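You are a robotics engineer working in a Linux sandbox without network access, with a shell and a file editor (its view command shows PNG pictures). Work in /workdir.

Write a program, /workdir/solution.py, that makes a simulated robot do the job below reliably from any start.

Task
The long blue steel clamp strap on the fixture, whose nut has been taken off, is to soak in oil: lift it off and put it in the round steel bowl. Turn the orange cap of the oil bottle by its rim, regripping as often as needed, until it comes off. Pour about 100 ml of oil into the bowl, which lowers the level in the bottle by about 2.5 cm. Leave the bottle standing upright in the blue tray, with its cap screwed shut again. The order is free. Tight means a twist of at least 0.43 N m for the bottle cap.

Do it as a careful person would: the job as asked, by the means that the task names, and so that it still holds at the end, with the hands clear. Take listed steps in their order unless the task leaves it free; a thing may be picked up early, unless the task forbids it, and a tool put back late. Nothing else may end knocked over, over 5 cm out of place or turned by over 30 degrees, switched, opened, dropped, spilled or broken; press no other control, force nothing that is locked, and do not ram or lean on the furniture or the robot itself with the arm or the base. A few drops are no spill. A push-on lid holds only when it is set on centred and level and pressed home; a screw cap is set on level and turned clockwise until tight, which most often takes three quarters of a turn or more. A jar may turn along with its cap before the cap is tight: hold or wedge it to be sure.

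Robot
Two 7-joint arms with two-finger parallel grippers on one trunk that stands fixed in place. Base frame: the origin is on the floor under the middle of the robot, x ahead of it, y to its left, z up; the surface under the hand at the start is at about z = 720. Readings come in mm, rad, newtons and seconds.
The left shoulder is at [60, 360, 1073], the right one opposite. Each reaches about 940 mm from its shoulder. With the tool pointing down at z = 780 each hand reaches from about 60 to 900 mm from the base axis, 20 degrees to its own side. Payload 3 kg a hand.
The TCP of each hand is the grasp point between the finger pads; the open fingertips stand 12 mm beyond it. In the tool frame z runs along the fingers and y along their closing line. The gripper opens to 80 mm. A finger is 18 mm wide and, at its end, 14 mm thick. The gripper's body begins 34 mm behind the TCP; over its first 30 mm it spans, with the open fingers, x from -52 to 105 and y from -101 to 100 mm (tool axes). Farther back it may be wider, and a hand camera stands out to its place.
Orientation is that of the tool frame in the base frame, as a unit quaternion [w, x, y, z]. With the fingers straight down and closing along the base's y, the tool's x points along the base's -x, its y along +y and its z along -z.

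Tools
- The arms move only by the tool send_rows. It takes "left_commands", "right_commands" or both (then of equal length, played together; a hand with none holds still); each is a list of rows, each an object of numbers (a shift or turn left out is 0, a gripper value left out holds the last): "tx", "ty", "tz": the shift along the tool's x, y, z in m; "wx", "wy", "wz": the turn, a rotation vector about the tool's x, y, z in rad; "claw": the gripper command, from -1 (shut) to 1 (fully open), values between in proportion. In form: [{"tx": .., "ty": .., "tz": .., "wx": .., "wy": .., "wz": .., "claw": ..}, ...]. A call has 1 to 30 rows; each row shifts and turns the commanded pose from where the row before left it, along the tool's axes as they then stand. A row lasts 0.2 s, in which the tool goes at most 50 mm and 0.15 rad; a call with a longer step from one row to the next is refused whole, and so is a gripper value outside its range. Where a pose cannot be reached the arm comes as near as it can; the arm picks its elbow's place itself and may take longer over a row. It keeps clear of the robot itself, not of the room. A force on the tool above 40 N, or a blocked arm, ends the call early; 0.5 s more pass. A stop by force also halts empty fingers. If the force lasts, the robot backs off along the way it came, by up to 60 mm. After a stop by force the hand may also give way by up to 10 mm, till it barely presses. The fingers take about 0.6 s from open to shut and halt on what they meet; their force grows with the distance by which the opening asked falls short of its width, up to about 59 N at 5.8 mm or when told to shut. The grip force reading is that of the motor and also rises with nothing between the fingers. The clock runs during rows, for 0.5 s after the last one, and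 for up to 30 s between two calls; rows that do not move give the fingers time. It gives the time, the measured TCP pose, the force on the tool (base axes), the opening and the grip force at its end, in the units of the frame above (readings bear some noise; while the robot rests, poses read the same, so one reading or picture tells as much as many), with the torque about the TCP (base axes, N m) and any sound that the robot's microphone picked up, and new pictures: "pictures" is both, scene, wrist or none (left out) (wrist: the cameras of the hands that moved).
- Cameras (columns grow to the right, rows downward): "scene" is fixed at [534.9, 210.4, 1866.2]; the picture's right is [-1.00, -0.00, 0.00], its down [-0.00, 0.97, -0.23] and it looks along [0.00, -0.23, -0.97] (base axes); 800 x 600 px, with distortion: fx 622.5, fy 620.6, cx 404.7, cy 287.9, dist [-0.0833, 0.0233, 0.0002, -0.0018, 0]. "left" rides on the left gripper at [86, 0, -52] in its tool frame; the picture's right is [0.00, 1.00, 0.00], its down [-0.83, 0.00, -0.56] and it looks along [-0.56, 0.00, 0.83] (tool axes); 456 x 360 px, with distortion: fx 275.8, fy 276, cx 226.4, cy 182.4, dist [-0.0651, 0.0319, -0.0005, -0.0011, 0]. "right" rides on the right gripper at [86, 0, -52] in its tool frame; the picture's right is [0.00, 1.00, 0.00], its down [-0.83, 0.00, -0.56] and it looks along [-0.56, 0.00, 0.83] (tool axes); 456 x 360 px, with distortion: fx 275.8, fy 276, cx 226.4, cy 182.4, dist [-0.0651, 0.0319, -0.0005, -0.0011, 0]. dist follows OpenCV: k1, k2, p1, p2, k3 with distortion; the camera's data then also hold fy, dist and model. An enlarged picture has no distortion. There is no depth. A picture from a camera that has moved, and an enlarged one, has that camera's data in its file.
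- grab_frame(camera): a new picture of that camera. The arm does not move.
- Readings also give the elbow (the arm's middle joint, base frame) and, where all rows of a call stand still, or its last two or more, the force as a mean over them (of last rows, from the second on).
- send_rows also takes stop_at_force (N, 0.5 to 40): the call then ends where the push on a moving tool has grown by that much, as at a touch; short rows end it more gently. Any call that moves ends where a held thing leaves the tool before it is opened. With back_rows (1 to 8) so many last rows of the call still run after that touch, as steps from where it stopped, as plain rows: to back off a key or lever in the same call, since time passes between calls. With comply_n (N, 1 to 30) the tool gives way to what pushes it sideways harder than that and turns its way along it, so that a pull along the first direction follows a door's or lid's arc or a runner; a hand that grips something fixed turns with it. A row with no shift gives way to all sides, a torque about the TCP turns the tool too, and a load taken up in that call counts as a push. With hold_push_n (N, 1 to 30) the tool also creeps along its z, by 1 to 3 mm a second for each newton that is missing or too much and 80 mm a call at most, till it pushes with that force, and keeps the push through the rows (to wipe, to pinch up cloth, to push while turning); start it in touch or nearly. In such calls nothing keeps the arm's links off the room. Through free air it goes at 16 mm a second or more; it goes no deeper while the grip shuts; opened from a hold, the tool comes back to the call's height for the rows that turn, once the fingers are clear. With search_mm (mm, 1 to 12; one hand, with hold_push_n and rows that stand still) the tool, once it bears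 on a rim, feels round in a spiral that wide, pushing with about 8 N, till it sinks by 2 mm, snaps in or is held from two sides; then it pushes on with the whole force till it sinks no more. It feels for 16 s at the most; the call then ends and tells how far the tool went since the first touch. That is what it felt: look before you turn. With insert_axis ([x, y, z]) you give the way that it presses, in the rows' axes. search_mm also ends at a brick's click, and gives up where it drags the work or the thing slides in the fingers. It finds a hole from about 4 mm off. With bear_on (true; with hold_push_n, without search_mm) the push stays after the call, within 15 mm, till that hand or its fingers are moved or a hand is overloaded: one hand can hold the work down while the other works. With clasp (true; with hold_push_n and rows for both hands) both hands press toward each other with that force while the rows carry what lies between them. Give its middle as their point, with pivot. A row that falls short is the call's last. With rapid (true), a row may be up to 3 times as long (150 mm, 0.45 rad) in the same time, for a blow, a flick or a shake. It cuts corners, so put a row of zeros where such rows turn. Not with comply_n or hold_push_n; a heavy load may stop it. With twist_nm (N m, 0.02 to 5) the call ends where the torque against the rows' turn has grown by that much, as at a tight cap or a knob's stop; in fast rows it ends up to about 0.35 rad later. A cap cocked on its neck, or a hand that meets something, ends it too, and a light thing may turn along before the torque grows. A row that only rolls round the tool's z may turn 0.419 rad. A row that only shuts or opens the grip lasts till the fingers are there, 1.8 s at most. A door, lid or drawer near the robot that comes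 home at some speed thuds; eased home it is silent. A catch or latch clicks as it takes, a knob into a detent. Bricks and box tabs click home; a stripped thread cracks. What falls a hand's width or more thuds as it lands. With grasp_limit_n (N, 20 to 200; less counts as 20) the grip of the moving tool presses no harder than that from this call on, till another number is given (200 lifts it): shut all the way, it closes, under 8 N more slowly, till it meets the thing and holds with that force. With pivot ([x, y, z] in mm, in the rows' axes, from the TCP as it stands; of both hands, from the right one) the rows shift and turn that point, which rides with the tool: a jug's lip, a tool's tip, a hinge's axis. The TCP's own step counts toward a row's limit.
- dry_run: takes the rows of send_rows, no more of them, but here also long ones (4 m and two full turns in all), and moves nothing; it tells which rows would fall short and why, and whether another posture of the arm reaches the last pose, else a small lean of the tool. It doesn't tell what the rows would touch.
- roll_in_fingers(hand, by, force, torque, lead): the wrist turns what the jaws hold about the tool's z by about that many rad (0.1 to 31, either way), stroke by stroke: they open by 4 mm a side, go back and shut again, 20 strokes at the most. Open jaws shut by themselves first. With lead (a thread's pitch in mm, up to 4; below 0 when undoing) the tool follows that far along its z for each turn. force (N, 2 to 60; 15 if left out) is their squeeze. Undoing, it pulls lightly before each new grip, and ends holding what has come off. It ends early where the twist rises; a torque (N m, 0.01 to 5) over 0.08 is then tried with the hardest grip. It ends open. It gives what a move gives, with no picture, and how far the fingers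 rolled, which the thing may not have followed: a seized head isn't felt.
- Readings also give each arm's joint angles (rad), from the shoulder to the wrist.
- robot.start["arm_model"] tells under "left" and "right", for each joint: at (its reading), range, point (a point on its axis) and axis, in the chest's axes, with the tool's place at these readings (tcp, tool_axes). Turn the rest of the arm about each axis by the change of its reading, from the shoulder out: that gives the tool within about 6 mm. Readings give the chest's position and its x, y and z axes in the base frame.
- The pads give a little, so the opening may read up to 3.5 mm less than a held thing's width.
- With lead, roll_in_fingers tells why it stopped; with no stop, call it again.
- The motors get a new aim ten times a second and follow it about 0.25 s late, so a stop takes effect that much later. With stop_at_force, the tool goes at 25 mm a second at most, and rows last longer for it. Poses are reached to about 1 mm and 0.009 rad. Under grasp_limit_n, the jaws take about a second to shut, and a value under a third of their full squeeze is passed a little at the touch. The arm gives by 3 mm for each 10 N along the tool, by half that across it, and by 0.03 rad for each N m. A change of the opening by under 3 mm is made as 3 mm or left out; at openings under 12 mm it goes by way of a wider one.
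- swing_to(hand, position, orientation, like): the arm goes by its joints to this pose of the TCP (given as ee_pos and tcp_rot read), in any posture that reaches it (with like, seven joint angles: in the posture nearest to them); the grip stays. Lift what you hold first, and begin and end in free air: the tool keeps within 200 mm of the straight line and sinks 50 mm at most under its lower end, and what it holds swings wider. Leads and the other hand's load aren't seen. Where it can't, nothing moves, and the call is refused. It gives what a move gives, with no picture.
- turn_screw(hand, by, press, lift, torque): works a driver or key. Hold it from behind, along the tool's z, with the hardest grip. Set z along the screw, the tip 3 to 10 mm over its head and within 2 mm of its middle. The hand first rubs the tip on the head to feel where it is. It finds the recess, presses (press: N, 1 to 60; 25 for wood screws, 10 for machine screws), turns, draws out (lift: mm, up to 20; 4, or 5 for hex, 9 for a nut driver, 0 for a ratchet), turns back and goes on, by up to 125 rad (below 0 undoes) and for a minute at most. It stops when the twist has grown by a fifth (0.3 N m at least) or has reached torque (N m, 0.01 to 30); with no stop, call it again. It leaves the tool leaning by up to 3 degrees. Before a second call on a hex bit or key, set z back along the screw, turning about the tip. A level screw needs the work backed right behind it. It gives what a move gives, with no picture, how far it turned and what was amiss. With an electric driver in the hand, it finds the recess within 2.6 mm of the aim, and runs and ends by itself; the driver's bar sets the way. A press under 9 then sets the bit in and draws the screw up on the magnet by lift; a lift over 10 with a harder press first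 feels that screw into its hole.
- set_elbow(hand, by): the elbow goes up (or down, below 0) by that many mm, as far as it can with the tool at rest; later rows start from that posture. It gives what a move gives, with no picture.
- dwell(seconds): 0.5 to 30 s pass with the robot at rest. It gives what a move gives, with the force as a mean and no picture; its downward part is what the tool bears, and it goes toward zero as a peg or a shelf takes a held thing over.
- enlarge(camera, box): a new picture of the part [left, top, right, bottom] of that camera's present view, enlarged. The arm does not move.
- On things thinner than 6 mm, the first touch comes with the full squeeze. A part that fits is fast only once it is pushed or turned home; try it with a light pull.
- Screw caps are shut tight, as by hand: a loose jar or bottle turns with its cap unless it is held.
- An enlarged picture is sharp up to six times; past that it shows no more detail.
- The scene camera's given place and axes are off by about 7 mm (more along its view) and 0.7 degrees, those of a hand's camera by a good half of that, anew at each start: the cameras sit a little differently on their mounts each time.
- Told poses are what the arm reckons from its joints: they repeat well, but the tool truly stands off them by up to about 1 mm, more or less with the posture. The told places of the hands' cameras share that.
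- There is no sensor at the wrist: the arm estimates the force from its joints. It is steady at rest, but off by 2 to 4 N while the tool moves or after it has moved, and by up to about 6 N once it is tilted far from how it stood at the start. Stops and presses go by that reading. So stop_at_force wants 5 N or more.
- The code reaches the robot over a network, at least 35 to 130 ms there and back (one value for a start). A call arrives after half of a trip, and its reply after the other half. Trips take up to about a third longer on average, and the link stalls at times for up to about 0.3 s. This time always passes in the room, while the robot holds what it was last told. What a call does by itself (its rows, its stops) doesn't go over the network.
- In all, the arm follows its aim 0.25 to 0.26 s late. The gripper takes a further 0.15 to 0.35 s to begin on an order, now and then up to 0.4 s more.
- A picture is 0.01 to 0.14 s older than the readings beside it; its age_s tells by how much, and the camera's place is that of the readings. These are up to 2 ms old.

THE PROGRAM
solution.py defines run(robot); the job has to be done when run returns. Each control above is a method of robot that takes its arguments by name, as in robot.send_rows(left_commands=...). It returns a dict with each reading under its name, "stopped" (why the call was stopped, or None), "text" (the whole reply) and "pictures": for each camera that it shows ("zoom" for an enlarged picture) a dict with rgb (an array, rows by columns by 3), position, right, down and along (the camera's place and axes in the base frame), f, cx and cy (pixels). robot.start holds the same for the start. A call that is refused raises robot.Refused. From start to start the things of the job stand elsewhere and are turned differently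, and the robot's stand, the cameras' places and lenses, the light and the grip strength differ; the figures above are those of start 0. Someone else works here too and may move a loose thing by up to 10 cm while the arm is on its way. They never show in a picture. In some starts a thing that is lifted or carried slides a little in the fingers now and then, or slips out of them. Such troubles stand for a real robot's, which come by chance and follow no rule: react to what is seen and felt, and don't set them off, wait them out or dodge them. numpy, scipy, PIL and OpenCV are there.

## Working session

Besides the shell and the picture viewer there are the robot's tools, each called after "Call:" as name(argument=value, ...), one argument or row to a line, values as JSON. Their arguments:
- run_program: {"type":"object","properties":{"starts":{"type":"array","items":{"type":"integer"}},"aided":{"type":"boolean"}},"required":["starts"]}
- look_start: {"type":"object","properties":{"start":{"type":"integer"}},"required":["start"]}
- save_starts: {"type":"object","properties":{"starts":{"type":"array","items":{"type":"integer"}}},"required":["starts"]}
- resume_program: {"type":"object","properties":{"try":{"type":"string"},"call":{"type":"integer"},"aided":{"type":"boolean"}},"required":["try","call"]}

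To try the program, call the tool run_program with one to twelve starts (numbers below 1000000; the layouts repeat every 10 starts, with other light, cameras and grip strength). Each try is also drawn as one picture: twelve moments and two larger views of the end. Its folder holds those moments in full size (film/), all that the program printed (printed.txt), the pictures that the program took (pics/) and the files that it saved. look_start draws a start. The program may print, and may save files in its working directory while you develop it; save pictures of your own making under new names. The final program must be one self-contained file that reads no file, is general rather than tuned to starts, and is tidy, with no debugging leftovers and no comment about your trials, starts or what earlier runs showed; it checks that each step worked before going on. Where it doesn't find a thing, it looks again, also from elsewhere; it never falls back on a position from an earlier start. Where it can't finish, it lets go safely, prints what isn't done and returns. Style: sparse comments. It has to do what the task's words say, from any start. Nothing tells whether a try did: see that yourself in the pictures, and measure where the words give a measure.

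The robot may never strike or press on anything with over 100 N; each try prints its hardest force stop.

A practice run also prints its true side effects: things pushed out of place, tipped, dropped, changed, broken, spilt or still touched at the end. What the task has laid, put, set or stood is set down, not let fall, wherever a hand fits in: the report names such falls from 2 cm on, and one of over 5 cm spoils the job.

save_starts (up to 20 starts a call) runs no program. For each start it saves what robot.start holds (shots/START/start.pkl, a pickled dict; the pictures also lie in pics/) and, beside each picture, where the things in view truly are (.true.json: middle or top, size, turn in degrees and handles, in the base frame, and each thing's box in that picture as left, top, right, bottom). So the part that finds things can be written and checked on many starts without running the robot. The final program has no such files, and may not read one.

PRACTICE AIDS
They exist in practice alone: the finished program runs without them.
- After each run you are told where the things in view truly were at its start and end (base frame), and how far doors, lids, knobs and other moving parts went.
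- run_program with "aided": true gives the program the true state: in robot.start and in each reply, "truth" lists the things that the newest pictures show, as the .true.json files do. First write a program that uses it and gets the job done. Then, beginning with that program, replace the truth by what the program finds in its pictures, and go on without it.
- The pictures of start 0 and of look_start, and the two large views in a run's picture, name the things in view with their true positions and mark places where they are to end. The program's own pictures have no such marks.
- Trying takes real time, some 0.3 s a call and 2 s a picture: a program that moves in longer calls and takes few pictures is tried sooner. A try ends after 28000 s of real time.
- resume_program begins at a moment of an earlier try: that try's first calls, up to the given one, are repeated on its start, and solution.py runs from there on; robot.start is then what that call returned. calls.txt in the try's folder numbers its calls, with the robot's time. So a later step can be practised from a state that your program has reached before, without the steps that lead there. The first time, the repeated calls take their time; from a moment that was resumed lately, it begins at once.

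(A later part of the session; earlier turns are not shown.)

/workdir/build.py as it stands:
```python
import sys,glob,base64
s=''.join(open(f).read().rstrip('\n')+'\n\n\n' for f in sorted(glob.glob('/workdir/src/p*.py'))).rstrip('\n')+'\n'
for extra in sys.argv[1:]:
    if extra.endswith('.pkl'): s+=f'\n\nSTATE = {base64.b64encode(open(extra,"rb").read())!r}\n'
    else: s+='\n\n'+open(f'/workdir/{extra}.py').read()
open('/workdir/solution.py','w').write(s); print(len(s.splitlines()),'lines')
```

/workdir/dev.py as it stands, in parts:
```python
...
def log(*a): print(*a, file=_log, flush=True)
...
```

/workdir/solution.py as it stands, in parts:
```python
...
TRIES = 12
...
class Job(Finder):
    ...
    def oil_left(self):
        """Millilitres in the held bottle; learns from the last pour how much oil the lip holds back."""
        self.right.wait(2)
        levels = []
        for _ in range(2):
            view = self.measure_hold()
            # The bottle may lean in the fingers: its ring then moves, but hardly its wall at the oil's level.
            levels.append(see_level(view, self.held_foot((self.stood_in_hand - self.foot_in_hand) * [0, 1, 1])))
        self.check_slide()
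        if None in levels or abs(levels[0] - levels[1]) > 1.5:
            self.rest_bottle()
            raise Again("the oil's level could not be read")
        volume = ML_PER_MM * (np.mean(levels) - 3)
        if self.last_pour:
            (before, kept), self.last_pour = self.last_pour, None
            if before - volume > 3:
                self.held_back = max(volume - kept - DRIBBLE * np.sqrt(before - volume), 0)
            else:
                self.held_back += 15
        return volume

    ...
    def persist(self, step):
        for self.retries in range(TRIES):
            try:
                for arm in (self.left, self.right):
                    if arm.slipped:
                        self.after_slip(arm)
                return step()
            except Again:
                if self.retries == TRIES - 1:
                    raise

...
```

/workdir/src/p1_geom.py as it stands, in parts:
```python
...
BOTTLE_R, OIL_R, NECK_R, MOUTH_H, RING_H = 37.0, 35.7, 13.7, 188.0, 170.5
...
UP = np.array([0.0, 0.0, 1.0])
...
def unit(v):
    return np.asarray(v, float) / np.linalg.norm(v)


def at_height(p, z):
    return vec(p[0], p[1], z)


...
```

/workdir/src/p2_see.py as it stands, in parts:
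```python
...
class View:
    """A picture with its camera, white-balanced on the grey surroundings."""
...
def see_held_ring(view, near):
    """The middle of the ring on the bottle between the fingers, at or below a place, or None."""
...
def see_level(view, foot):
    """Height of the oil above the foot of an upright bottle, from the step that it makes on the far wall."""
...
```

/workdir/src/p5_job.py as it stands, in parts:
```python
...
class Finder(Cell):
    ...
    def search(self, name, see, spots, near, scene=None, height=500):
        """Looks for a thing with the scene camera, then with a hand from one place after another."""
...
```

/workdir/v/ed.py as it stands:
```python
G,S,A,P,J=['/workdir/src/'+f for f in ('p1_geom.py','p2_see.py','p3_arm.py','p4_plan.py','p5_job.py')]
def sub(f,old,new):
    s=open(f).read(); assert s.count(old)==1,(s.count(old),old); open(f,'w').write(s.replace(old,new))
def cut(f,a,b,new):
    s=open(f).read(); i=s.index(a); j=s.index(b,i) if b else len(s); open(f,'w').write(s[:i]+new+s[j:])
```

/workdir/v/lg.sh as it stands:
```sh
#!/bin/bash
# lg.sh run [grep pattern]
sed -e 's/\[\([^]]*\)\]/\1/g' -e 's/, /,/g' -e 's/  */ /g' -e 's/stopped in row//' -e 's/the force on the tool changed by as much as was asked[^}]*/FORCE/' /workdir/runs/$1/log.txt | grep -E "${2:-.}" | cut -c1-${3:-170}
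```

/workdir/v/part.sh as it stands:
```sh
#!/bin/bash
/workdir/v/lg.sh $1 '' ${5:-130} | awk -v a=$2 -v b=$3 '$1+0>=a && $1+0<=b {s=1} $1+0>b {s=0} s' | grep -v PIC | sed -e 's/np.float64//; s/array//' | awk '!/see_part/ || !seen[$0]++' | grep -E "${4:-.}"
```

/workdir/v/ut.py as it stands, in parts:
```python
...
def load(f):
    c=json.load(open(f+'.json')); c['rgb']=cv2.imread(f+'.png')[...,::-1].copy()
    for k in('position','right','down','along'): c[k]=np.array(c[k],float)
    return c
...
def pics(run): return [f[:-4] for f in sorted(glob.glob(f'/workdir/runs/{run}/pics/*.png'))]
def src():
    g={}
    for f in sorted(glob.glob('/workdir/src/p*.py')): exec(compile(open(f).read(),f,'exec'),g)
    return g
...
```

```bash
cd /workdir && v/part.sh 029_start2033 119 140 . 190; echo ---2041; v/part.sh 029_start2041 26 28 . 190; echo ---2036;  v/lg.sh 029_start2036 . 150 | awk '{print $3}' | grep -v '^$' | grep '[a-z]_' | cut -d'>' -f1,2 | uniq -c | tr '\n' ';'; echo; echo ---2037; grep -E "tip \[|see_level" runs/029_start2037/log.txt
```

```text
 see_held_ring 371.4 -226. 891.2
 see_cap_gap 4.600000000000001
120 309 put_away>park>go send l 376.7,573.8,1150.1 o 52.2 F -1,-1,1 
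 see_held_ring 371.5 -226. 891.3
122 311 put_away>lift_bottle send r 372.8,-231.5,830.6 o 70.9 F -1,1,-2 
123 314 put_away>lift_bottle send r 372.3,-231.6,918.4 o 56.5 F -2,0,0 
!! 123 Again the right hand lost what it held
124 314 after_slip send r 372.4,-231.6,918.4 o 55.9 F -2,0,0 {'stopped': ' 1 (right hand): the held thing left the tool; the commanded pose is now the measured one'} 
125 316 after_slip send r 372.3,-231.7,918.5 o 79.7 F -2,0,0 
126 318 after_slip dwel r 372.4,-231.7,918.5 o 79.7 F -2,0,0 
127 320 after_slip send r 393.2,-309.5,918.3 o 79.7 F -2,1,0 
128 322 after_slip send r 393.5,-309.8,977.9 o 79.7 F 0,2,1 
129 324 put_away>hold_bottle>go send r 370.5,-335.9,953.9 o 79.7 F 0,2,1 
 see_cap 349.1 -235.4 911. 
131 325 put_away>hold_bottle send r 371.3,-337.3,952.6 o 79.7 F 2,1,1 
!! 131 Again the bottle was not where it had been seen
132 326 put_away>hold_bottle>go send r 349.4,-344.9,952.6 o 79.7 F 0,1,-1 
 see_cap 349.3 -235.1 911.1
134 328 put_away>hold_bottle send r 349.0,-320.6,887.7 o 79.7 F 0,2,1 
 see_cap 349.5 -235.1 911. 
136 330 put_away>hold_bottle send r 349.4,-300.4,818.1 o 79.7 F -2,2,1 
137 334 put_away>hold_bottle>grip_bottle send r 349.5,-240.5,818.0 o 79.7 F 0,0,1 
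138 336 put_away>hold_bottle>grip_bottle send r 349.3,-240.6,818.1 o 72.8 F 0,0,1 
 see_held_ring 349.8 -235.2 890.9
140 338 put_away>lift_bottle send r 349.4,-240.8,830.1 o 72.8 F -1,2,-3 
---2041
26 50 soak_strap>lift_strap send l 834.7,146.3,959.2 o 37.8 F 0,2,-2 
27 53 soak_strap>lift_strap send l 834.1,146.8,1017.5 o 0.0 F 0,0,0 {'stopped': ' 13 (left hand): the held thing left the tool; the commanded pose is now the measured one'} 
!! 27 Again the left hand lost what it held
28 55 after_slip send l 834.2,147.1,1017.6 o 79.9 F 0,0,0 
---2036
     12 survey>find_tray;      6 survey>calibrate;      1 survey>measure_bowl;      1 soak_strap>look_at;      7 soak_strap>lift_strap;      7 soak_strap>lower_strap;      1 soak_strap>strap_in_bowl;      6 pour>hold_bottle;      5 pour>unscrew;      1 pour>measure_bowl;      2 pour>lift_bottle;      1 pour>to_bowl;      3 pour>oil_left;      6 close_bottle>rest_bottle;      7 close_bottle>seat_cap;      3 close_bottle>grip_cap;      1 close_bottle>roll_cap;      2 close_bottle;      1 put_away>park;      2 put_away>lift_bottle;      1 put_away>hover_bottle;      1 put_away>view_tray;      3 put_away>stand_bottle;      2 put_away>leave_bottle;      1 put_away>park;      1 put_away>bottle_in_tray;
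---2037
      see_level 91.91482943247327
      see_level 91.89721643038082
      tip [1.0, 355.624, 70.0] foot [-99.4   0.1   6.1] back 41
      see_level 74.71423976911586
      see_level 74.75994843544223
      tip [1.0, 286.948, 31.324] foot [-99.1   1.8   6.7] back 42
      see_level 68.72208968410739
      see_level 68.77078811612674
      tip [1.0, 262.986, 7.362] foot [-99.    0.7   7.4] back 51
      see_level 68.4360458506413
      see_level 68.4402358477087
      tip [1.0, 261.753, 6.128] foot [-99.3  -0.    7.6] back 66
      see_level 64.15634092508299
      see_level 64.20745953885289
```

```bash
cd /workdir && cat > v/t_pours.py <<'E'
import sys,glob,re,numpy as np
rows=[]
for d in sorted(sum((glob.glob(f'/workdir/runs/{p}_start*') for p in sys.argv[1:]),[])):
    L=open(d+'/log.txt').read().splitlines(); ev=[]
    for l in L:
        m=re.search(r'see_level ([\d.]+)',l)
        if m: ev.append(('l',4*(float(m[1])-3)))
        m=re.search(r'tip \[([^\]]*)\].*back (\d+)',l)
        if m: ev.append(('t',[float(x) for x in m[1].split(',')],int(m[2])))
    s=[];first=ev[0][1]
    for i,e in enumerate(ev):
        if e[0]=='t':
            nxt=[x[1] for x in ev[i+1:] if x[0]=='l'][0]
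            s.append(f'{e[1][2]:.0f}>{e[1][1]-nxt:.0f}(b{e[2]})')
    print(d[-4:],f'{first:.0f}',' '.join(s),'=',round(first-ev[-1][1]))
E
python3 v/t_pours.py 027 028 029
```

```text
1010 286 70>73(b41) 27>22(b38) = 95
1011 308 70>84(b41) 17>19(b26) = 102
1012 383 70>76(b41) 24>17(b35) 7>9(b44) = 102
1013 284 70>68(b41) 32>23(b43) 9>11(b53) = 103
1014 290 70>73(b41) 27>29(b38) = 102
1015 367 70>68(b41) 32>23(b44) 10>14(b55) = 105
1016 387 70>78(b41) 22>19(b33) = 97
1017 292 70>63(b41) 37>41(b48) = 104
1018 309 70>70(b41) 30>25(b41) = 95
1019 332 70>70(b41) 30>23(b41) 6>9(b48) = 103
1020 370 70>67(b41) 33>30(b45) = 96
1021 368 70>72(b41) 28>27(b39) = 99
1022 371 70>72(b41) 28>27(b39) = 98
1023 290 70>62(b41) 38>44(b50) = 106
1024 283 70>62(b41) 38>40(b50) = 102
1025 280 70>71(b41) 29>38(b39) = 109
1026 366 70>62(b41) 38>47(b50) = 109
1027 278 70>57(b41) 43>44(b56) = 101
1028 275 70>67(b41) 33>31(b44) = 98
1029 290 70>69(b41) 31>28(b42) = 98
1030 313 70>80(b41) 20>19(b30) = 100
1031 338 70>49(b41) 35>46(b64) = 95
2032 281 70>62(b41) 38>37(b50) = 99
2033 306 70>79(b41) 20>12(b31) 9>9(b41) = 100
2034 288 70>75(b41) 25>27(b36) = 102
2035 302 70>68(b41) 32>36(b43) = 104
2036 295 70>51(b41) 49>44(b62) = 94
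2037 356 70>69(b41) 31>24(b42) 7>1(b51) 6>17(b66) = 111
2038 286 70>73(b41) 27>22(b38) = 95
2039 316 70>77(b41) 23>22(b34) = 98
2040 343 70>66(b41) 34>36(b45) = 103
2041 331 70>53(b41) 47>50(b60) = 103
2042 321 70>67(b41) 34>33(b45) = 100
2043 295 70>71(b41) 29>27(b40) = 98
```

```bash
cd /workdir && python3 - <<'E'
import sys; sys.path.insert(0,'v')
from ed import *
sub(J,'self.held_back += 15','self.held_back += 10')
sub(J,'''        for self.retries in range(TRIES):
            try:''','''        for retries in range(TRIES):
            self.retries = retries
            try:''')
sub(J,'if self.retries == TRIES - 1:','if retries == TRIES - 1:')
E
python3 build.py && python3 -c "import ast;ast.parse(open('solution.py').read())" && grep -nE "open\(|pickle|print\(|import |#" solution.py; awk 'length>120' solution.py | wc -l; md5sum solution.py
```

```text
1514 lines
5:import itertools
7:import cv2
8:import numpy as np
9:from scipy import ndimage, optimize, signal
10:from scipy.spatial.transform import Rotation
38:# ---------------------------------------------------------------- geometry
148:# ---------------------------------------------------------------- arm model
233:# ---------------------------------------------------------------- seeing
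336:    def footprint(self, z):
386:        middle, length, width, yaw = blob.footprint(floor + size[2] / 2)
420:    blobs = [blob for blob in view.blobs("blue", 5) if 100 < blob.footprint(z)[0][0] < BENCH_DEPTH]
421:    parts = [blob.contour for blob in blobs if near is not None and apart(blob.footprint(z)[0], near) < 200]
491:    # The cap's lower edge looks like the ring, but has the ring just under it.
580:# ---------------------------------------------------------------- robot
703:# ---------------------------------------------------------------- planning
838:# ---------------------------------------------------------------- the job
969:    # ---- the strap
1075:    # ---- the bottle
1203:        print(f"Something slipped out of the {arm.side} hand.")
1216:    # ---- the cap
1335:    # ---- pouring
1384:            # The bottle may lean in the fingers: its ring then moves, but hardly its wall at the oil's level.
1418:    # ---- putting away
1454:    # ---- the whole
1473:            print(f"Not done: {aim}, as {trouble}.")
0
cdc1f8e74fab4fbe5a7b85b0e88357d8  solution.py
```

Call:
run_program(
  starts=[3050,3051,3052,3053,3054,3055,3056,3057,3058,3059],
  aided=false,
)

```text
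start 3050: the program ran to its end; ended at 328 s after 130 calls; force stops 0; side effects: none; picture: runs/030_start3050/film.png
truly, at the start (base frame, mm): long stop strap middle [839.0, 120.0, 950.0], turned -79.0 degrees; rinse bowl middle [426.0, 147.0, 760.0], turned 173.0 degrees; way oil bottle middle [404.0, -33.0, 814.0], turned 90.0 degrees; nut tray top [340.0, -175.0, 724.0], turned -34.0 degrees; front left clamp stud middle [845.0, 88.0, 948.0], turned -79.0 degrees; bottle cap middle [404.0, -33.0, 903.0], turned 90.0 degrees; front right flange nut middle [942.0, -403.0, 971.0], turned -79.0 degrees
truly, at the end (base frame, mm): long stop strap middle [430.0, 154.0, 734.0], turned 121.0 degrees; rinse bowl middle [425.0, 149.0, 760.0], turned 173.0 degrees; way oil bottle middle [341.0, -178.0, 818.0], turned 90.0 degrees; nut tray top [340.0, -175.0, 724.0], turned -34.0 degrees

start 3051: the program ran to its end; ended at 329 s after 131 calls; force stops 0; side effects: none; picture: runs/030_start3051/film.png
truly, at the start (base frame, mm): long stop strap middle [839.0, 120.0, 950.0], turned -79.0 degrees; rinse bowl middle [302.0, 174.0, 760.0], turned 22.0 degrees; way oil bottle middle [308.0, -84.0, 814.0], turned 53.0 degrees; nut tray top [304.0, -245.0, 724.0], turned -86.0 degrees; bottle cap middle [308.0, -84.0, 903.0], turned 53.0 degrees; front left clamp stud middle [845.0, 88.0, 948.0], turned -79.0 degrees; ball-nose milling tool middle [675.0, 154.0, 750.0], turned 8.0 degrees; front left flange nut middle [700.0, 350.0, 729.0], turned -90.0 degrees
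truly, at the end (base frame, mm): rinse bowl middle [302.0, 174.0, 760.0], turned 22.0 degrees; way oil bottle middle [302.0, -247.0, 818.0], turned 38.0 degrees; nut tray top [304.0, -245.0, 724.0], turned -86.0 degrees; bottle cap middle [302.0, -247.0, 907.0], turned -51.0 degrees

start 3052: the program ran to its end; ended at 325 s after 130 calls; force stops 0; side effects: none; picture: runs/030_start3052/film.png
truly, at the start (base frame, mm): long stop strap middle [939.0, 270.0, 950.0], turned -79.0 degrees; rinse bowl middle [482.0, 356.0, 760.0], turned 121.0 degrees; way oil bottle middle [421.0, 41.0, 814.0], turned -163.0 degrees; nut tray top [394.0, -267.0, 724.0], turned 155.0 degrees; bottle cap middle [421.0, 41.0, 903.0], turned -163.0 degrees
truly, at the end (base frame, mm): rinse bowl middle [480.0, 356.0, 760.0], turned 121.0 degrees; way oil bottle middle [393.0, -267.0, 818.0], turned -165.0 degrees; nut tray top [394.0, -267.0, 724.0], turned 155.0 degrees; bottle cap middle [393.0, -267.0, 907.0], turned 103.0 degrees

start 3053: the program ran to its end; ended at 333 s after 130 calls; force stops 0; side effects: none; picture: runs/030_start3053/film.png
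truly, at the start (base frame, mm): long stop strap middle [839.0, 20.0, 950.0], turned -79.0 degrees; rinse bowl middle [311.0, 8.0, 760.0], turned 173.0 degrees; way oil bottle middle [366.0, -226.0, 814.0], turned 68.0 degrees; nut tray top [361.0, -627.0, 724.0], turned 176.0 degrees; bottle cap middle [366.0, -226.0, 903.0], turned 68.0 degrees; front left clamp stud middle [845.0, -12.0, 948.0], turned -79.0 degrees
truly, at the end (base frame, mm): rinse bowl middle [311.0, 8.0, 760.0], turned 173.0 degrees; way oil bottle middle [358.0, -627.0, 818.0], turned 70.0 degrees; nut tray top [361.0, -627.0, 724.0], turned 176.0 degrees; bottle cap middle [358.0, -627.0, 907.0], turned -26.0 degrees; hardware tray middle [361.0, -627.0, 735.0], turned 176.0 degrees

start 3054: the program ran to its end; ended at 335 s after 130 calls; force stops 0; side effects: none; picture: runs/030_start3054/film.png
truly, at the start (base frame, mm): long stop strap middle [839.0, 120.0, 950.0], turned -79.0 degrees; rinse bowl middle [461.0, 163.0, 760.0], turned 71.0 degrees; way oil bottle middle [253.0, 98.0, 814.0], turned -133.0 degrees; nut tray top [411.0, -406.0, 724.0], turned 108.0 degrees; bottle cap middle [253.0, 98.0, 903.0], turned -133.0 degrees; front left clamp stud middle [845.0, 88.0, 948.0], turned -79.0 degrees; ball-nose milling tool middle [675.0, 154.0, 750.0], turned 8.0 degrees
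truly, at the end (base frame, mm): long stop strap middle [457.0, 164.0, 734.0], turned 140.0 degrees; rinse bowl middle [461.0, 163.0, 760.0], turned 71.0 degrees; way oil bottle middle [412.0, -408.0, 818.0], turned -146.0 degrees; nut tray top [411.0, -406.0, 724.0], turned 108.0 degrees; bottle cap middle [412.0, -408.0, 907.0], turned 127.0 degrees

start 3055: the program ran to its end; ended at 409 s after 163 calls; force stops 0; side effects: none; picture: runs/030_start3055/film.png
truly, at the start (base frame, mm): long stop strap middle [839.0, 20.0, 950.0], turned -79.0 degrees; rinse bowl middle [388.0, 211.0, 760.0], turned 25.0 degrees; way oil bottle middle [346.0, -95.0, 814.0], turned 155.0 degrees; nut tray top [407.0, -336.0, 724.0], turned 22.0 degrees; front left clamp stud middle [845.0, -12.0, 948.0], turned -79.0 degrees; bottle cap middle [346.0, -95.0, 903.0], turned 155.0 degrees; ball-nose milling tool middle [675.0, 54.0, 750.0], turned 8.0 degrees; front left flange nut middle [700.0, 250.0, 729.0], turned -90.0 degrees
truly, at the end (base frame, mm): rinse bowl middle [388.0, 211.0, 760.0], turned 25.0 degrees; way oil bottle middle [408.0, -339.0, 818.0], turned 134.0 degrees; nut tray top [407.0, -336.0, 724.0], turned 22.0 degrees; bottle cap middle [408.0, -339.0, 907.0], turned 74.0 degrees
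Something slipped out of the left hand.
Something slipped out of the left hand.

start 3056: the program ran to its end; ended at 377 s after 147 calls; force stops 0; side effects: none; picture: runs/030_start3056/film.png
truly, at the start (base frame, mm): long stop strap middle [839.0, 70.0, 950.0], turned -79.0 degrees; rinse bowl middle [343.0, 35.0, 760.0], turned -146.0 degrees; way oil bottle middle [299.0, -250.0, 814.0], turned 143.0 degrees; nut tray top [287.0, -673.0, 724.0], turned 154.0 degrees; bottle cap middle [299.0, -250.0, 903.0], turned 143.0 degrees; front left clamp stud middle [845.0, 38.0, 948.0], turned -79.0 degrees
truly, at the end (base frame, mm): rinse bowl middle [343.0, 35.0, 760.0], turned -146.0 degrees; way oil bottle middle [288.0, -675.0, 818.0], turned 129.0 degrees; nut tray top [287.0, -673.0, 724.0], turned 154.0 degrees; bottle cap middle [288.0, -675.0, 908.0], turned -163.0 degrees; hardware tray middle [287.0, -673.0, 735.0], turned 154.0 degrees

start 3057: the program ran to its end; ended at 329 s after 129 calls; force stops 0; side effects: none; picture: runs/030_start3057/film.png
truly, at the start (base frame, mm): long stop strap middle [839.0, 20.0, 950.0], turned -79.0 degrees; rinse bowl middle [382.0, 255.0, 760.0], turned -148.0 degrees; way oil bottle middle [457.0, -127.0, 814.0], turned -11.0 degrees; nut tray top [396.0, -382.0, 724.0], turned 158.0 degrees; bottle cap middle [457.0, -127.0, 903.0], turned -11.0 degrees; front left clamp stud middle [845.0, -12.0, 948.0], turned -79.0 degrees
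truly, at the end (base frame, mm): long stop strap middle [379.0, 255.0, 734.0], turned -160.0 degrees; rinse bowl middle [382.0, 255.0, 760.0], turned -148.0 degrees; way oil bottle middle [394.0, -385.0, 818.0], turned -12.0 degrees; nut tray top [396.0, -382.0, 724.0], turned 157.0 degrees; bottle cap middle [394.0, -385.0, 907.0], turned -79.0 degrees

start 3058: the program ran to its end; ended at 326 s after 131 calls; force stops 0; side effects: none; picture: runs/030_start3058/film.png
truly, at the start (base frame, mm): long stop strap middle [839.0, 70.0, 950.0], turned -79.0 degrees; rinse bowl middle [307.0, 270.0, 760.0], turned -19.0 degrees; way oil bottle middle [249.0, -17.0, 814.0], turned -162.0 degrees; nut tray top [280.0, -254.0, 724.0], turned 179.0 degrees; front left clamp stud middle [845.0, 38.0, 948.0], turned -79.0 degrees
truly, at the end (base frame, mm): rinse bowl middle [307.0, 270.0, 760.0], turned -19.0 degrees; way oil bottle middle [283.0, -256.0, 818.0], turned 172.0 degrees; nut tray top [280.0, -254.0, 724.0], turned 179.0 degrees; bottle cap middle [283.0, -256.0, 907.0], turned 73.0 degrees

start 3059: the program ran to its end; ended at 325 s after 130 calls; force stops 0; side effects: none; picture: runs/030_start3059/film.png
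truly, at the start (base frame, mm): long stop strap middle [839.0, 120.0, 950.0], turned -79.0 degrees; rinse bowl middle [322.0, 109.0, 760.0], turned 170.0 degrees; way oil bottle middle [321.0, -121.0, 814.0], turned 31.0 degrees; nut tray top [351.0, -352.0, 724.0], turned -140.0 degrees; front left clamp stud middle [845.0, 88.0, 948.0], turned -79.0 degrees; bottle cap middle [321.0, -121.0, 903.0], turned 31.0 degrees
truly, at the end (base frame, mm): rinse bowl middle [322.0, 109.0, 760.0], turned 170.0 degrees; way oil bottle middle [350.0, -354.0, 818.0], turned 0.0 degrees; nut tray top [351.0, -352.0, 724.0], turned -139.0 degrees; bottle cap middle [350.0, -354.0, 907.0], turned -69.0 degrees
```

```bash
cd /workdir; cat v/ut.py | head -40; ls runs/030_start3055/pics | grep png | tr '\n' ' '; echo; cat runs/030_start3055/calls.txt | awk '{printf "%s:%s:%s ", $1,$2,substr($4,1,4)}'; echo; cat runs/030_start3055/pics/$(ls runs/030_start3055/pics | grep json | sed -n 30p)
```

```text
import json,numpy as np,cv2,sys
sys.path.insert(0,'/workdir')
def load(f):
    c=json.load(open(f+'.json')); c['rgb']=cv2.imread(f+'.png')[...,::-1].copy()
    for k in('position','right','down','along'): c[k]=np.array(c[k],float)
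    return c
def save(f,im): cv2.imwrite(f,np.ascontiguousarray(im[...,::-1]))
import glob,os
def truth(L):
    th={}
    for f in glob.glob('/workdir/shots/*/pics/000_*.true.json'):
        if int(f.split('/')[3])%10==L%10:
            for t in json.load(open(f))['things']: th[t['name']]=t
    return th
def pics(run): return [f[:-4] for f in sorted(glob.glob(f'/workdir/runs/{run}/pics/*.png'))]
def src():
    g={}
    for f in sorted(glob.glob('/workdir/src/p*.py')): exec(compile(open(f).read(),f,'exec'),g)
    return g
def logged(run):
    """(call number, where, camera, file, following log lines) for each picture of a dev run"""
    L=open(f'/workdir/runs/{run}/log.txt').read().split('\n'); fs=[f for f in pics(run) if '/000_' not in f]; out=[]
    for i,l in enumerate(L):
        if ' PIC ' in l:
            w=l.split(); j=i+1
            while j<len(L) and L[j].startswith(' '): j+=1
            out.append((int(w[0]),w[1],w[-1],fs[len(out)] if len(out)<len(fs) else None,L[i+1:j]))
    return out
000_left.png 000_right.png 000_scene.png 004_scene.png 006_right.png 009_right.png 011_right.png 015_left.png 018_left.png 021_left.png 023_left.png 026_left.png 028_left.png 044_scene.png 046_left.png 049_left.png 065_scene.png 067_left.png 070_left.png 080_left.png 090_left.png 093_right.png 096_right.png 103_left.png 111_right.png 115_left.png 116_right.png 119_right.png 123_right.png 124_right.png 126_left.png 132_right.png 133_right.png 135_left.png 142_right.png 143_right.png 144_right.png 146_right.png 149_right.png 151_right.png 154_right.png 157_left.png 166_right.png 168_left.png 175_right.png 177_right.png 180_right.png 184_left.png 185_right.png 188_right.png 194_right.png 
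1:2.6:send 2:6.6:send 3:6.7:grab 4:10.8:send 5:10.9:grab 6:13.5:send 7:13.6:grab 8:16.5:send 9:16.6:grab 10:21.1:send 11:26.1:send 12:26.2:grab 13:29.2:send 14:29.3:grab 15:32.1:send 16:32.2:grab 17:35.1:send 18:35.2:grab 19:38.6:send 20:38.7:grab 21:43.5:send 22:43.6:grab 23:45.0:send 24:48.2:send 25:49.0:send 26:50.6:send 27:53.8:send 28:55.5:send 29:56.9:send 30:59.5:dwel 31:61.7:send 32:63.4:send 33:67.4:send 34:67.5:grab 35:72.2:send 36:72.2:grab 37:76.4:send 38:76.5:grab 39:78.0:send 40:81.2:send 41:82.0:send 42:83.4:send 43:86.6:send 44:88.0:send 45:89.5:send 46:92.1:dwel 47:94.3:send 48:95.9:send 49:99.9:send 50:100.0:grab 51:104.7:send 52:104.8:grab 53:110.5:send 54:110.6:grab 55:112.0:send 56:115.2:send 57:116.0:send 58:117.5:send 59:120.7:send 60:121.9:send 61:142.7:send 62:142.8:grab 63:144.3:send 64:149.5:send 65:150.8:send 66:153.6:send 67:154.8:send 68:157.1:send 69:160.7:send 70:160.8:grab 71:163.9:send 72:168.9:send 73:169.0:grab 74:170.9:send 75:171.1:grab 76:173.1:send 77:177.2:send 78:178.8:send 79:179.8:send 80:184.2:send 81:184.3:grab 82:185.6:send 83:188.0:send 84:212.8:roll 85:214.1:send 86:215.9:send 87:217.7:send 88:217.8:grab 89:225.2:send 90:227.3:send 91:227.4:grab 92:227.7:grab 93:229.4:send 94:232.0:send 95:232.1:grab 96:237.6:send 97:240.2:dwel 98:240.3:grab 99:240.5:grab 100:244.4:send 101:244.5:grab 102:246.6:send 103:254.7:dwel 104:259.8:send 105:262.4:dwel 106:262.4:grab 107:262.8:grab 108:267.7:send 109:267.8:grab 110:269.7:send 111:277.8:dwel 112:282.9:send 113:285.5:dwel 114:285.6:grab 115:285.8:grab 116:286.0:grab 117:290.8:send 118:290.9:grab 119:292.6:send 120:295.9:send 121:296.1:grab 122:297.2:send 123:297.3:grab 124:298.6:send 125:300.3:send 126:300.4:grab 127:307.2:send 128:307.3:grab 129:308.8:send 130:310.9:send 131:312.2:send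 132:317.4:send 133:345.5:roll 134:346.3:send 135:347.9:send 136:348.0:grab 137:349.2:send 138:349.3:grab 139:350.6:send 140:353.2:send 141:367.4:roll 142:368.2:send 143:369.8:send 144:369.9:grab 145:374.3:send 146:374.4:grab 147:376.2:send 148:378.8:send 149:378.9:grab 150:382.5:send 151:387.1:send 152:387.2:grab 153:387.4:grab 154:389.1:send 155:392.5:send 156:392.6:grab 157:393.8:send 158:396.0:send 159:398.0:send 160:402.4:send 161:406.2:send 162:406.3:grab 163:408.8:send 
{"position": [493.0, 183.8, 1044.7], "right": [0.9665, 0.2565, 0.0048], "down": [0.1492, -0.5466, -0.8239], "along": [-0.2087, 0.7971, -0.5666], "f": 275.8, "cx": 226.4, "cy": 182.4, "fy": 276.0, "dist": [-0.0651, 0.0319, -0.0005, -0.0011, 0], "model": "radial", "age_s": 0.027}
```

View /workdir/runs/030_start3055/film.png

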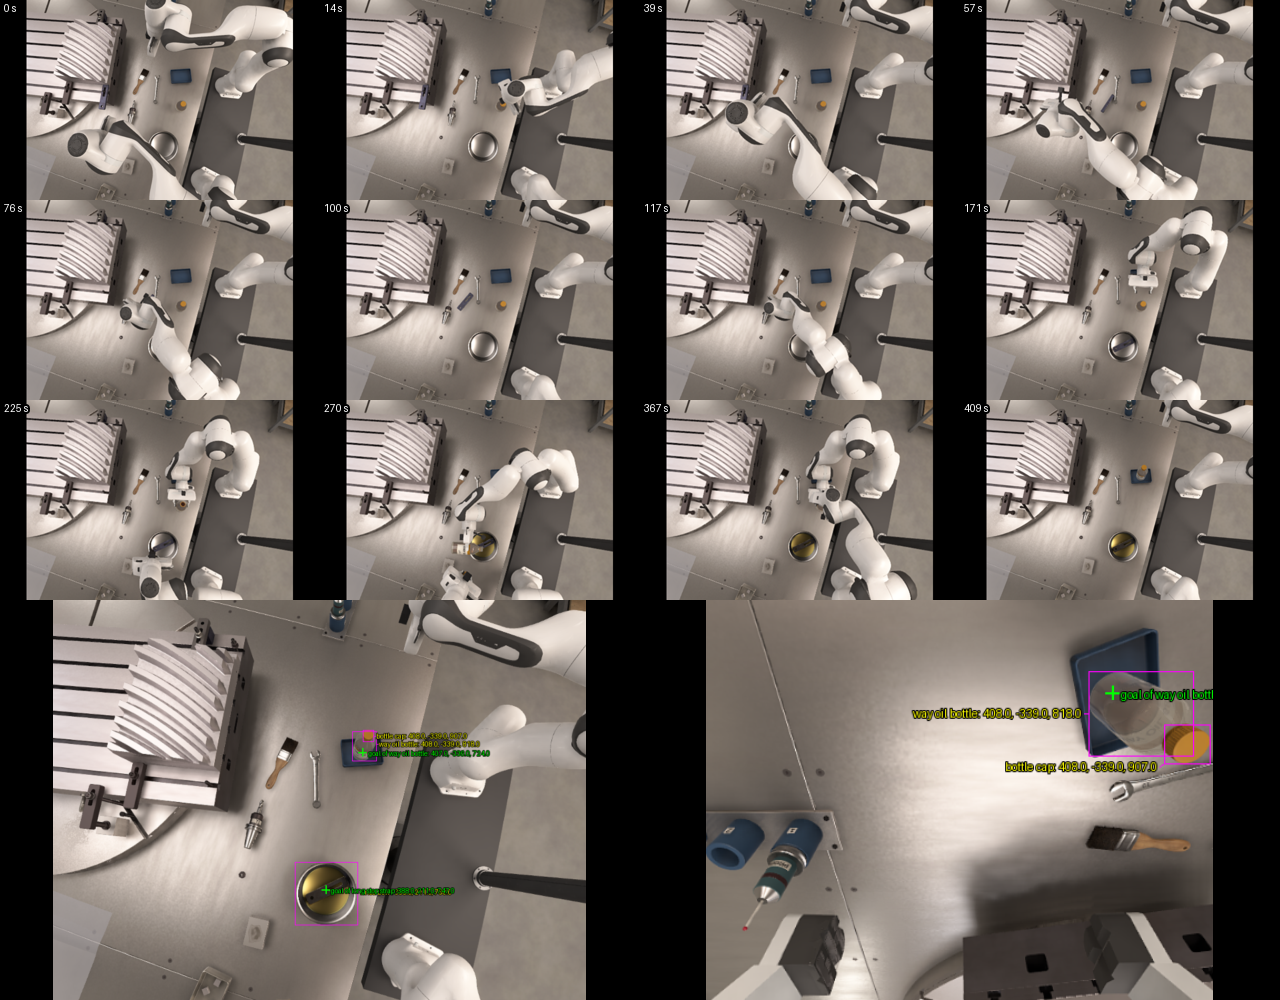

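```bash
cd /workdir && cat > v/verify.py <<'E'
"""verify.py PREFIX: levels from the saved pictures of clean runs, and a sheet of end views"""
import sys; sys.path.insert(0,'v')
from ut import *
globals().update(src())
tiles=[]
for d in sorted(glob.glob(f'/workdir/runs/{sys.argv[1]}_start*')):
    run=os.path.basename(d); fs=pics(run); lv=[]
    for a,b in zip(fs,fs[1:]):
        if a.endswith('right') and b.endswith('right'):
            A,B=load(a),load(b)
            if np.linalg.norm(A['position']-B['position'])<1 and A['position'][2]>1020:
                v=View(A); fwd=unit(at_height(A['along'],0)); p=A['position']+52*fwd-86*UP
                ring=see_held_ring(v,p)
                l=None if ring is None else see_level(v,ring-RING_H*UP)
                if l is not None: lv.append(round(l,1))
    print(run[-4:],lv,'drop %.1f'%(lv[0]-lv[-1]) if lv else '',open(d+'/printed.txt').read().strip().replace('\n',' | '))
    im=cv2.imread(d+'/film.png')[600:1000,53:586]; cv2.putText(im,run[-4:],(4,20),0,.7,(0,255,0),2); tiles.append(cv2.resize(im,(400,300),interpolation=cv2.INTER_AREA))
tiles+=[tiles[0]*0]*(-len(tiles)%4)
cv2.imwrite('/tmp/ends.png',np.vstack([np.hstack(tiles[i:i+4]) for i in range(0,len(tiles),4)]))
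E
python3 v/verify.py 030
```

```text
3050 [87.9, 69.6, 64.4, 64.4] drop 23.5 
3051 [96.6, 80.8, 71.2, 71.3] drop 25.3 
3052 [76.9, 59.5, 50.9, 50.8] drop 26.1 
3053 [95.6, 76.7, 71.6, 71.6] drop 24.0 
3054 [93.5, 74.6, 70.7, 70.8] drop 22.7 
3055 [89.2, 73.1, 65.4, 65.4] drop 23.8 Something slipped out of the left hand. | Something slipped out of the left hand.
3056 [80.8, 66.2, 55.5, 55.5] drop 25.3 
3057 [75.5, 59.1, 49.2, 49.2] drop 26.3 
3058 [81.3, 63.9, 56.7, 56.8] drop 24.5 
3059 [80.5, 65.1, 55.3, 55.3] drop 25.2 
```

View /tmp/ends.png

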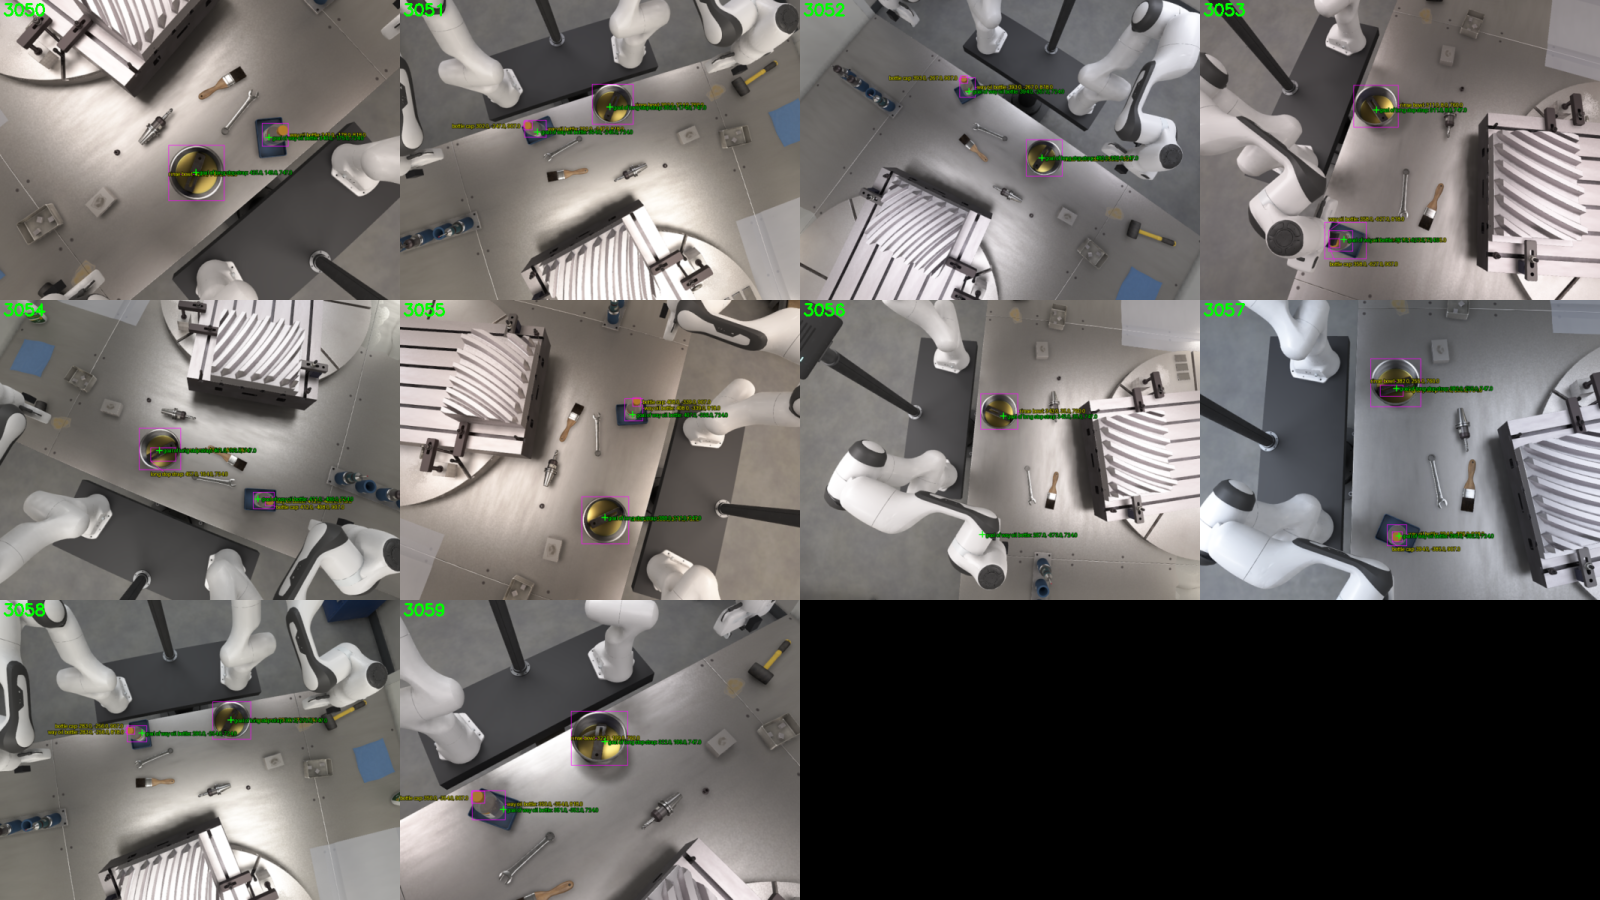

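```bash
cd /workdir && cp solution.py v/final1.py && rm -rf src_pre_tidy && cp -r src src_final1
for d in runs/018_* runs/027_* runs/028_* runs/029_*; do echo "${d: -4} slips $(grep -c '!!.*lost' $d/log.txt) foot $(grep 'tip \[' $d/log.txt | sed 's/.*foot \[ *\([-0-9.]*\).*/\1/' | tr '\n' ' ') touch $(grep 'lower_strap send' $d/log.txt | sed -n 2p | sed 's/.*\[\(.*\)\] o.*/\1/' | awk -F, '{print $3}')"; done | awk '{k=substr($1,4,1); a[k]=a[k] "\n  " $0} END{for(k in a) print a[k]}' | grep -v '^$' | cut -c1-80
```

```text
  1000 slips 0 foot -100.1 -100.3  touch  784.9
  1010 slips 1 foot -97.5 -97.3  touch  782.3
  1020 slips 0 foot -97.5 -97.6  touch  784.5
  1030 slips 0 foot -98.6 -98.8  touch  781.4
  2040 slips 0 foot -100.9 -100.7  touch  785.6
  1001 slips 0 foot -97.9 -97.9  touch  779.7
  1011 slips 0 foot -97.5 -97.7  touch  779.8
  1021 slips 0 foot -98.6 -98.7  touch  779.8
  1031 slips 0 foot -99.3 -107.3  touch  780.3
  2041 slips 1 foot -100.9 -101.5  touch  791.5
  1002 slips 0 foot -97. -97.3  touch  810.9
  1012 slips 0 foot -98.9 -98.9 -98.5  touch  809.2
  1022 slips 0 foot -97.9 -97.6  touch  811.4
  2032 slips 0 foot -99.7 -99.8  touch  810.2
  2042 slips 0 foot -99.1 -99.1  touch  811.8
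  1003 slips 1 foot -98.3 -98.3  touch  794.9
  1013 slips 0 foot -99. -98.8 -99.4  touch  802.9
  1023 slips 0 foot -97.4 -97.4  touch  803.0
  2033 slips 1 foot -97.5 -97.4 -97.5  touch  810.5
  2043 slips 0 foot -98.9 -99.  touch  795.9
  1004 slips 0 foot -98.9 -99. -98.6  touch  786.7
  1014 slips 0 foot -98.8 -98.7  touch  785.7
  1024 slips 1 foot -104.8 -111.7  touch  795.4
  2034 slips 0 foot -95.7 -95.7  touch  795.7
  1005 slips 0 foot -99.4 -99.3  touch  779.9
  1015 slips 1 foot -99.6 -100.1 -100.2  touch  773.5
  1025 slips 0 foot -98.2 -97.9  touch  803.1
  2035 slips 0 foot -98.5 -98.5  touch  807.3
  1006 slips 0 foot -97.5 -97.3  touch  794.7
  1016 slips 0 foot -98.1 -98.1  touch  794.8
  1026 slips 0 foot -98.2 -98.2  touch  787.1
  2036 slips 0 foot -101.6 -101.8  touch  787.5
  1007 slips 0 foot -97.9 -97.9  touch  782.7
  1017 slips 0 foot -98.4 -98.6  touch  783.4
  1027 slips 0 foot -99.4 -99.7  touch  783.3
  2037 slips 0 foot -99.4 -99.1 -99. -99.3  touch  785.8
  1008 slips 0 foot -98.3 -98.5  touch  785.1
  1018 slips 0 foot -98.4 -98.2  touch  784.3
  1028 slips 0 foot -98.6 -98.8  touch  785.2
  2038 slips 0 foot -99.5 -99.  touch  785.0
  1009 slips 0 foot -97.9 -97.5  touch  785.3
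  1019 slips 0 foot -97.8 -98. -97.6  touch  785.7
  1029 slips 0 foot -98.2 -98.  touch  783.4
  2039 slips 0 foot -98.6 -97.9  touch  785.2
```

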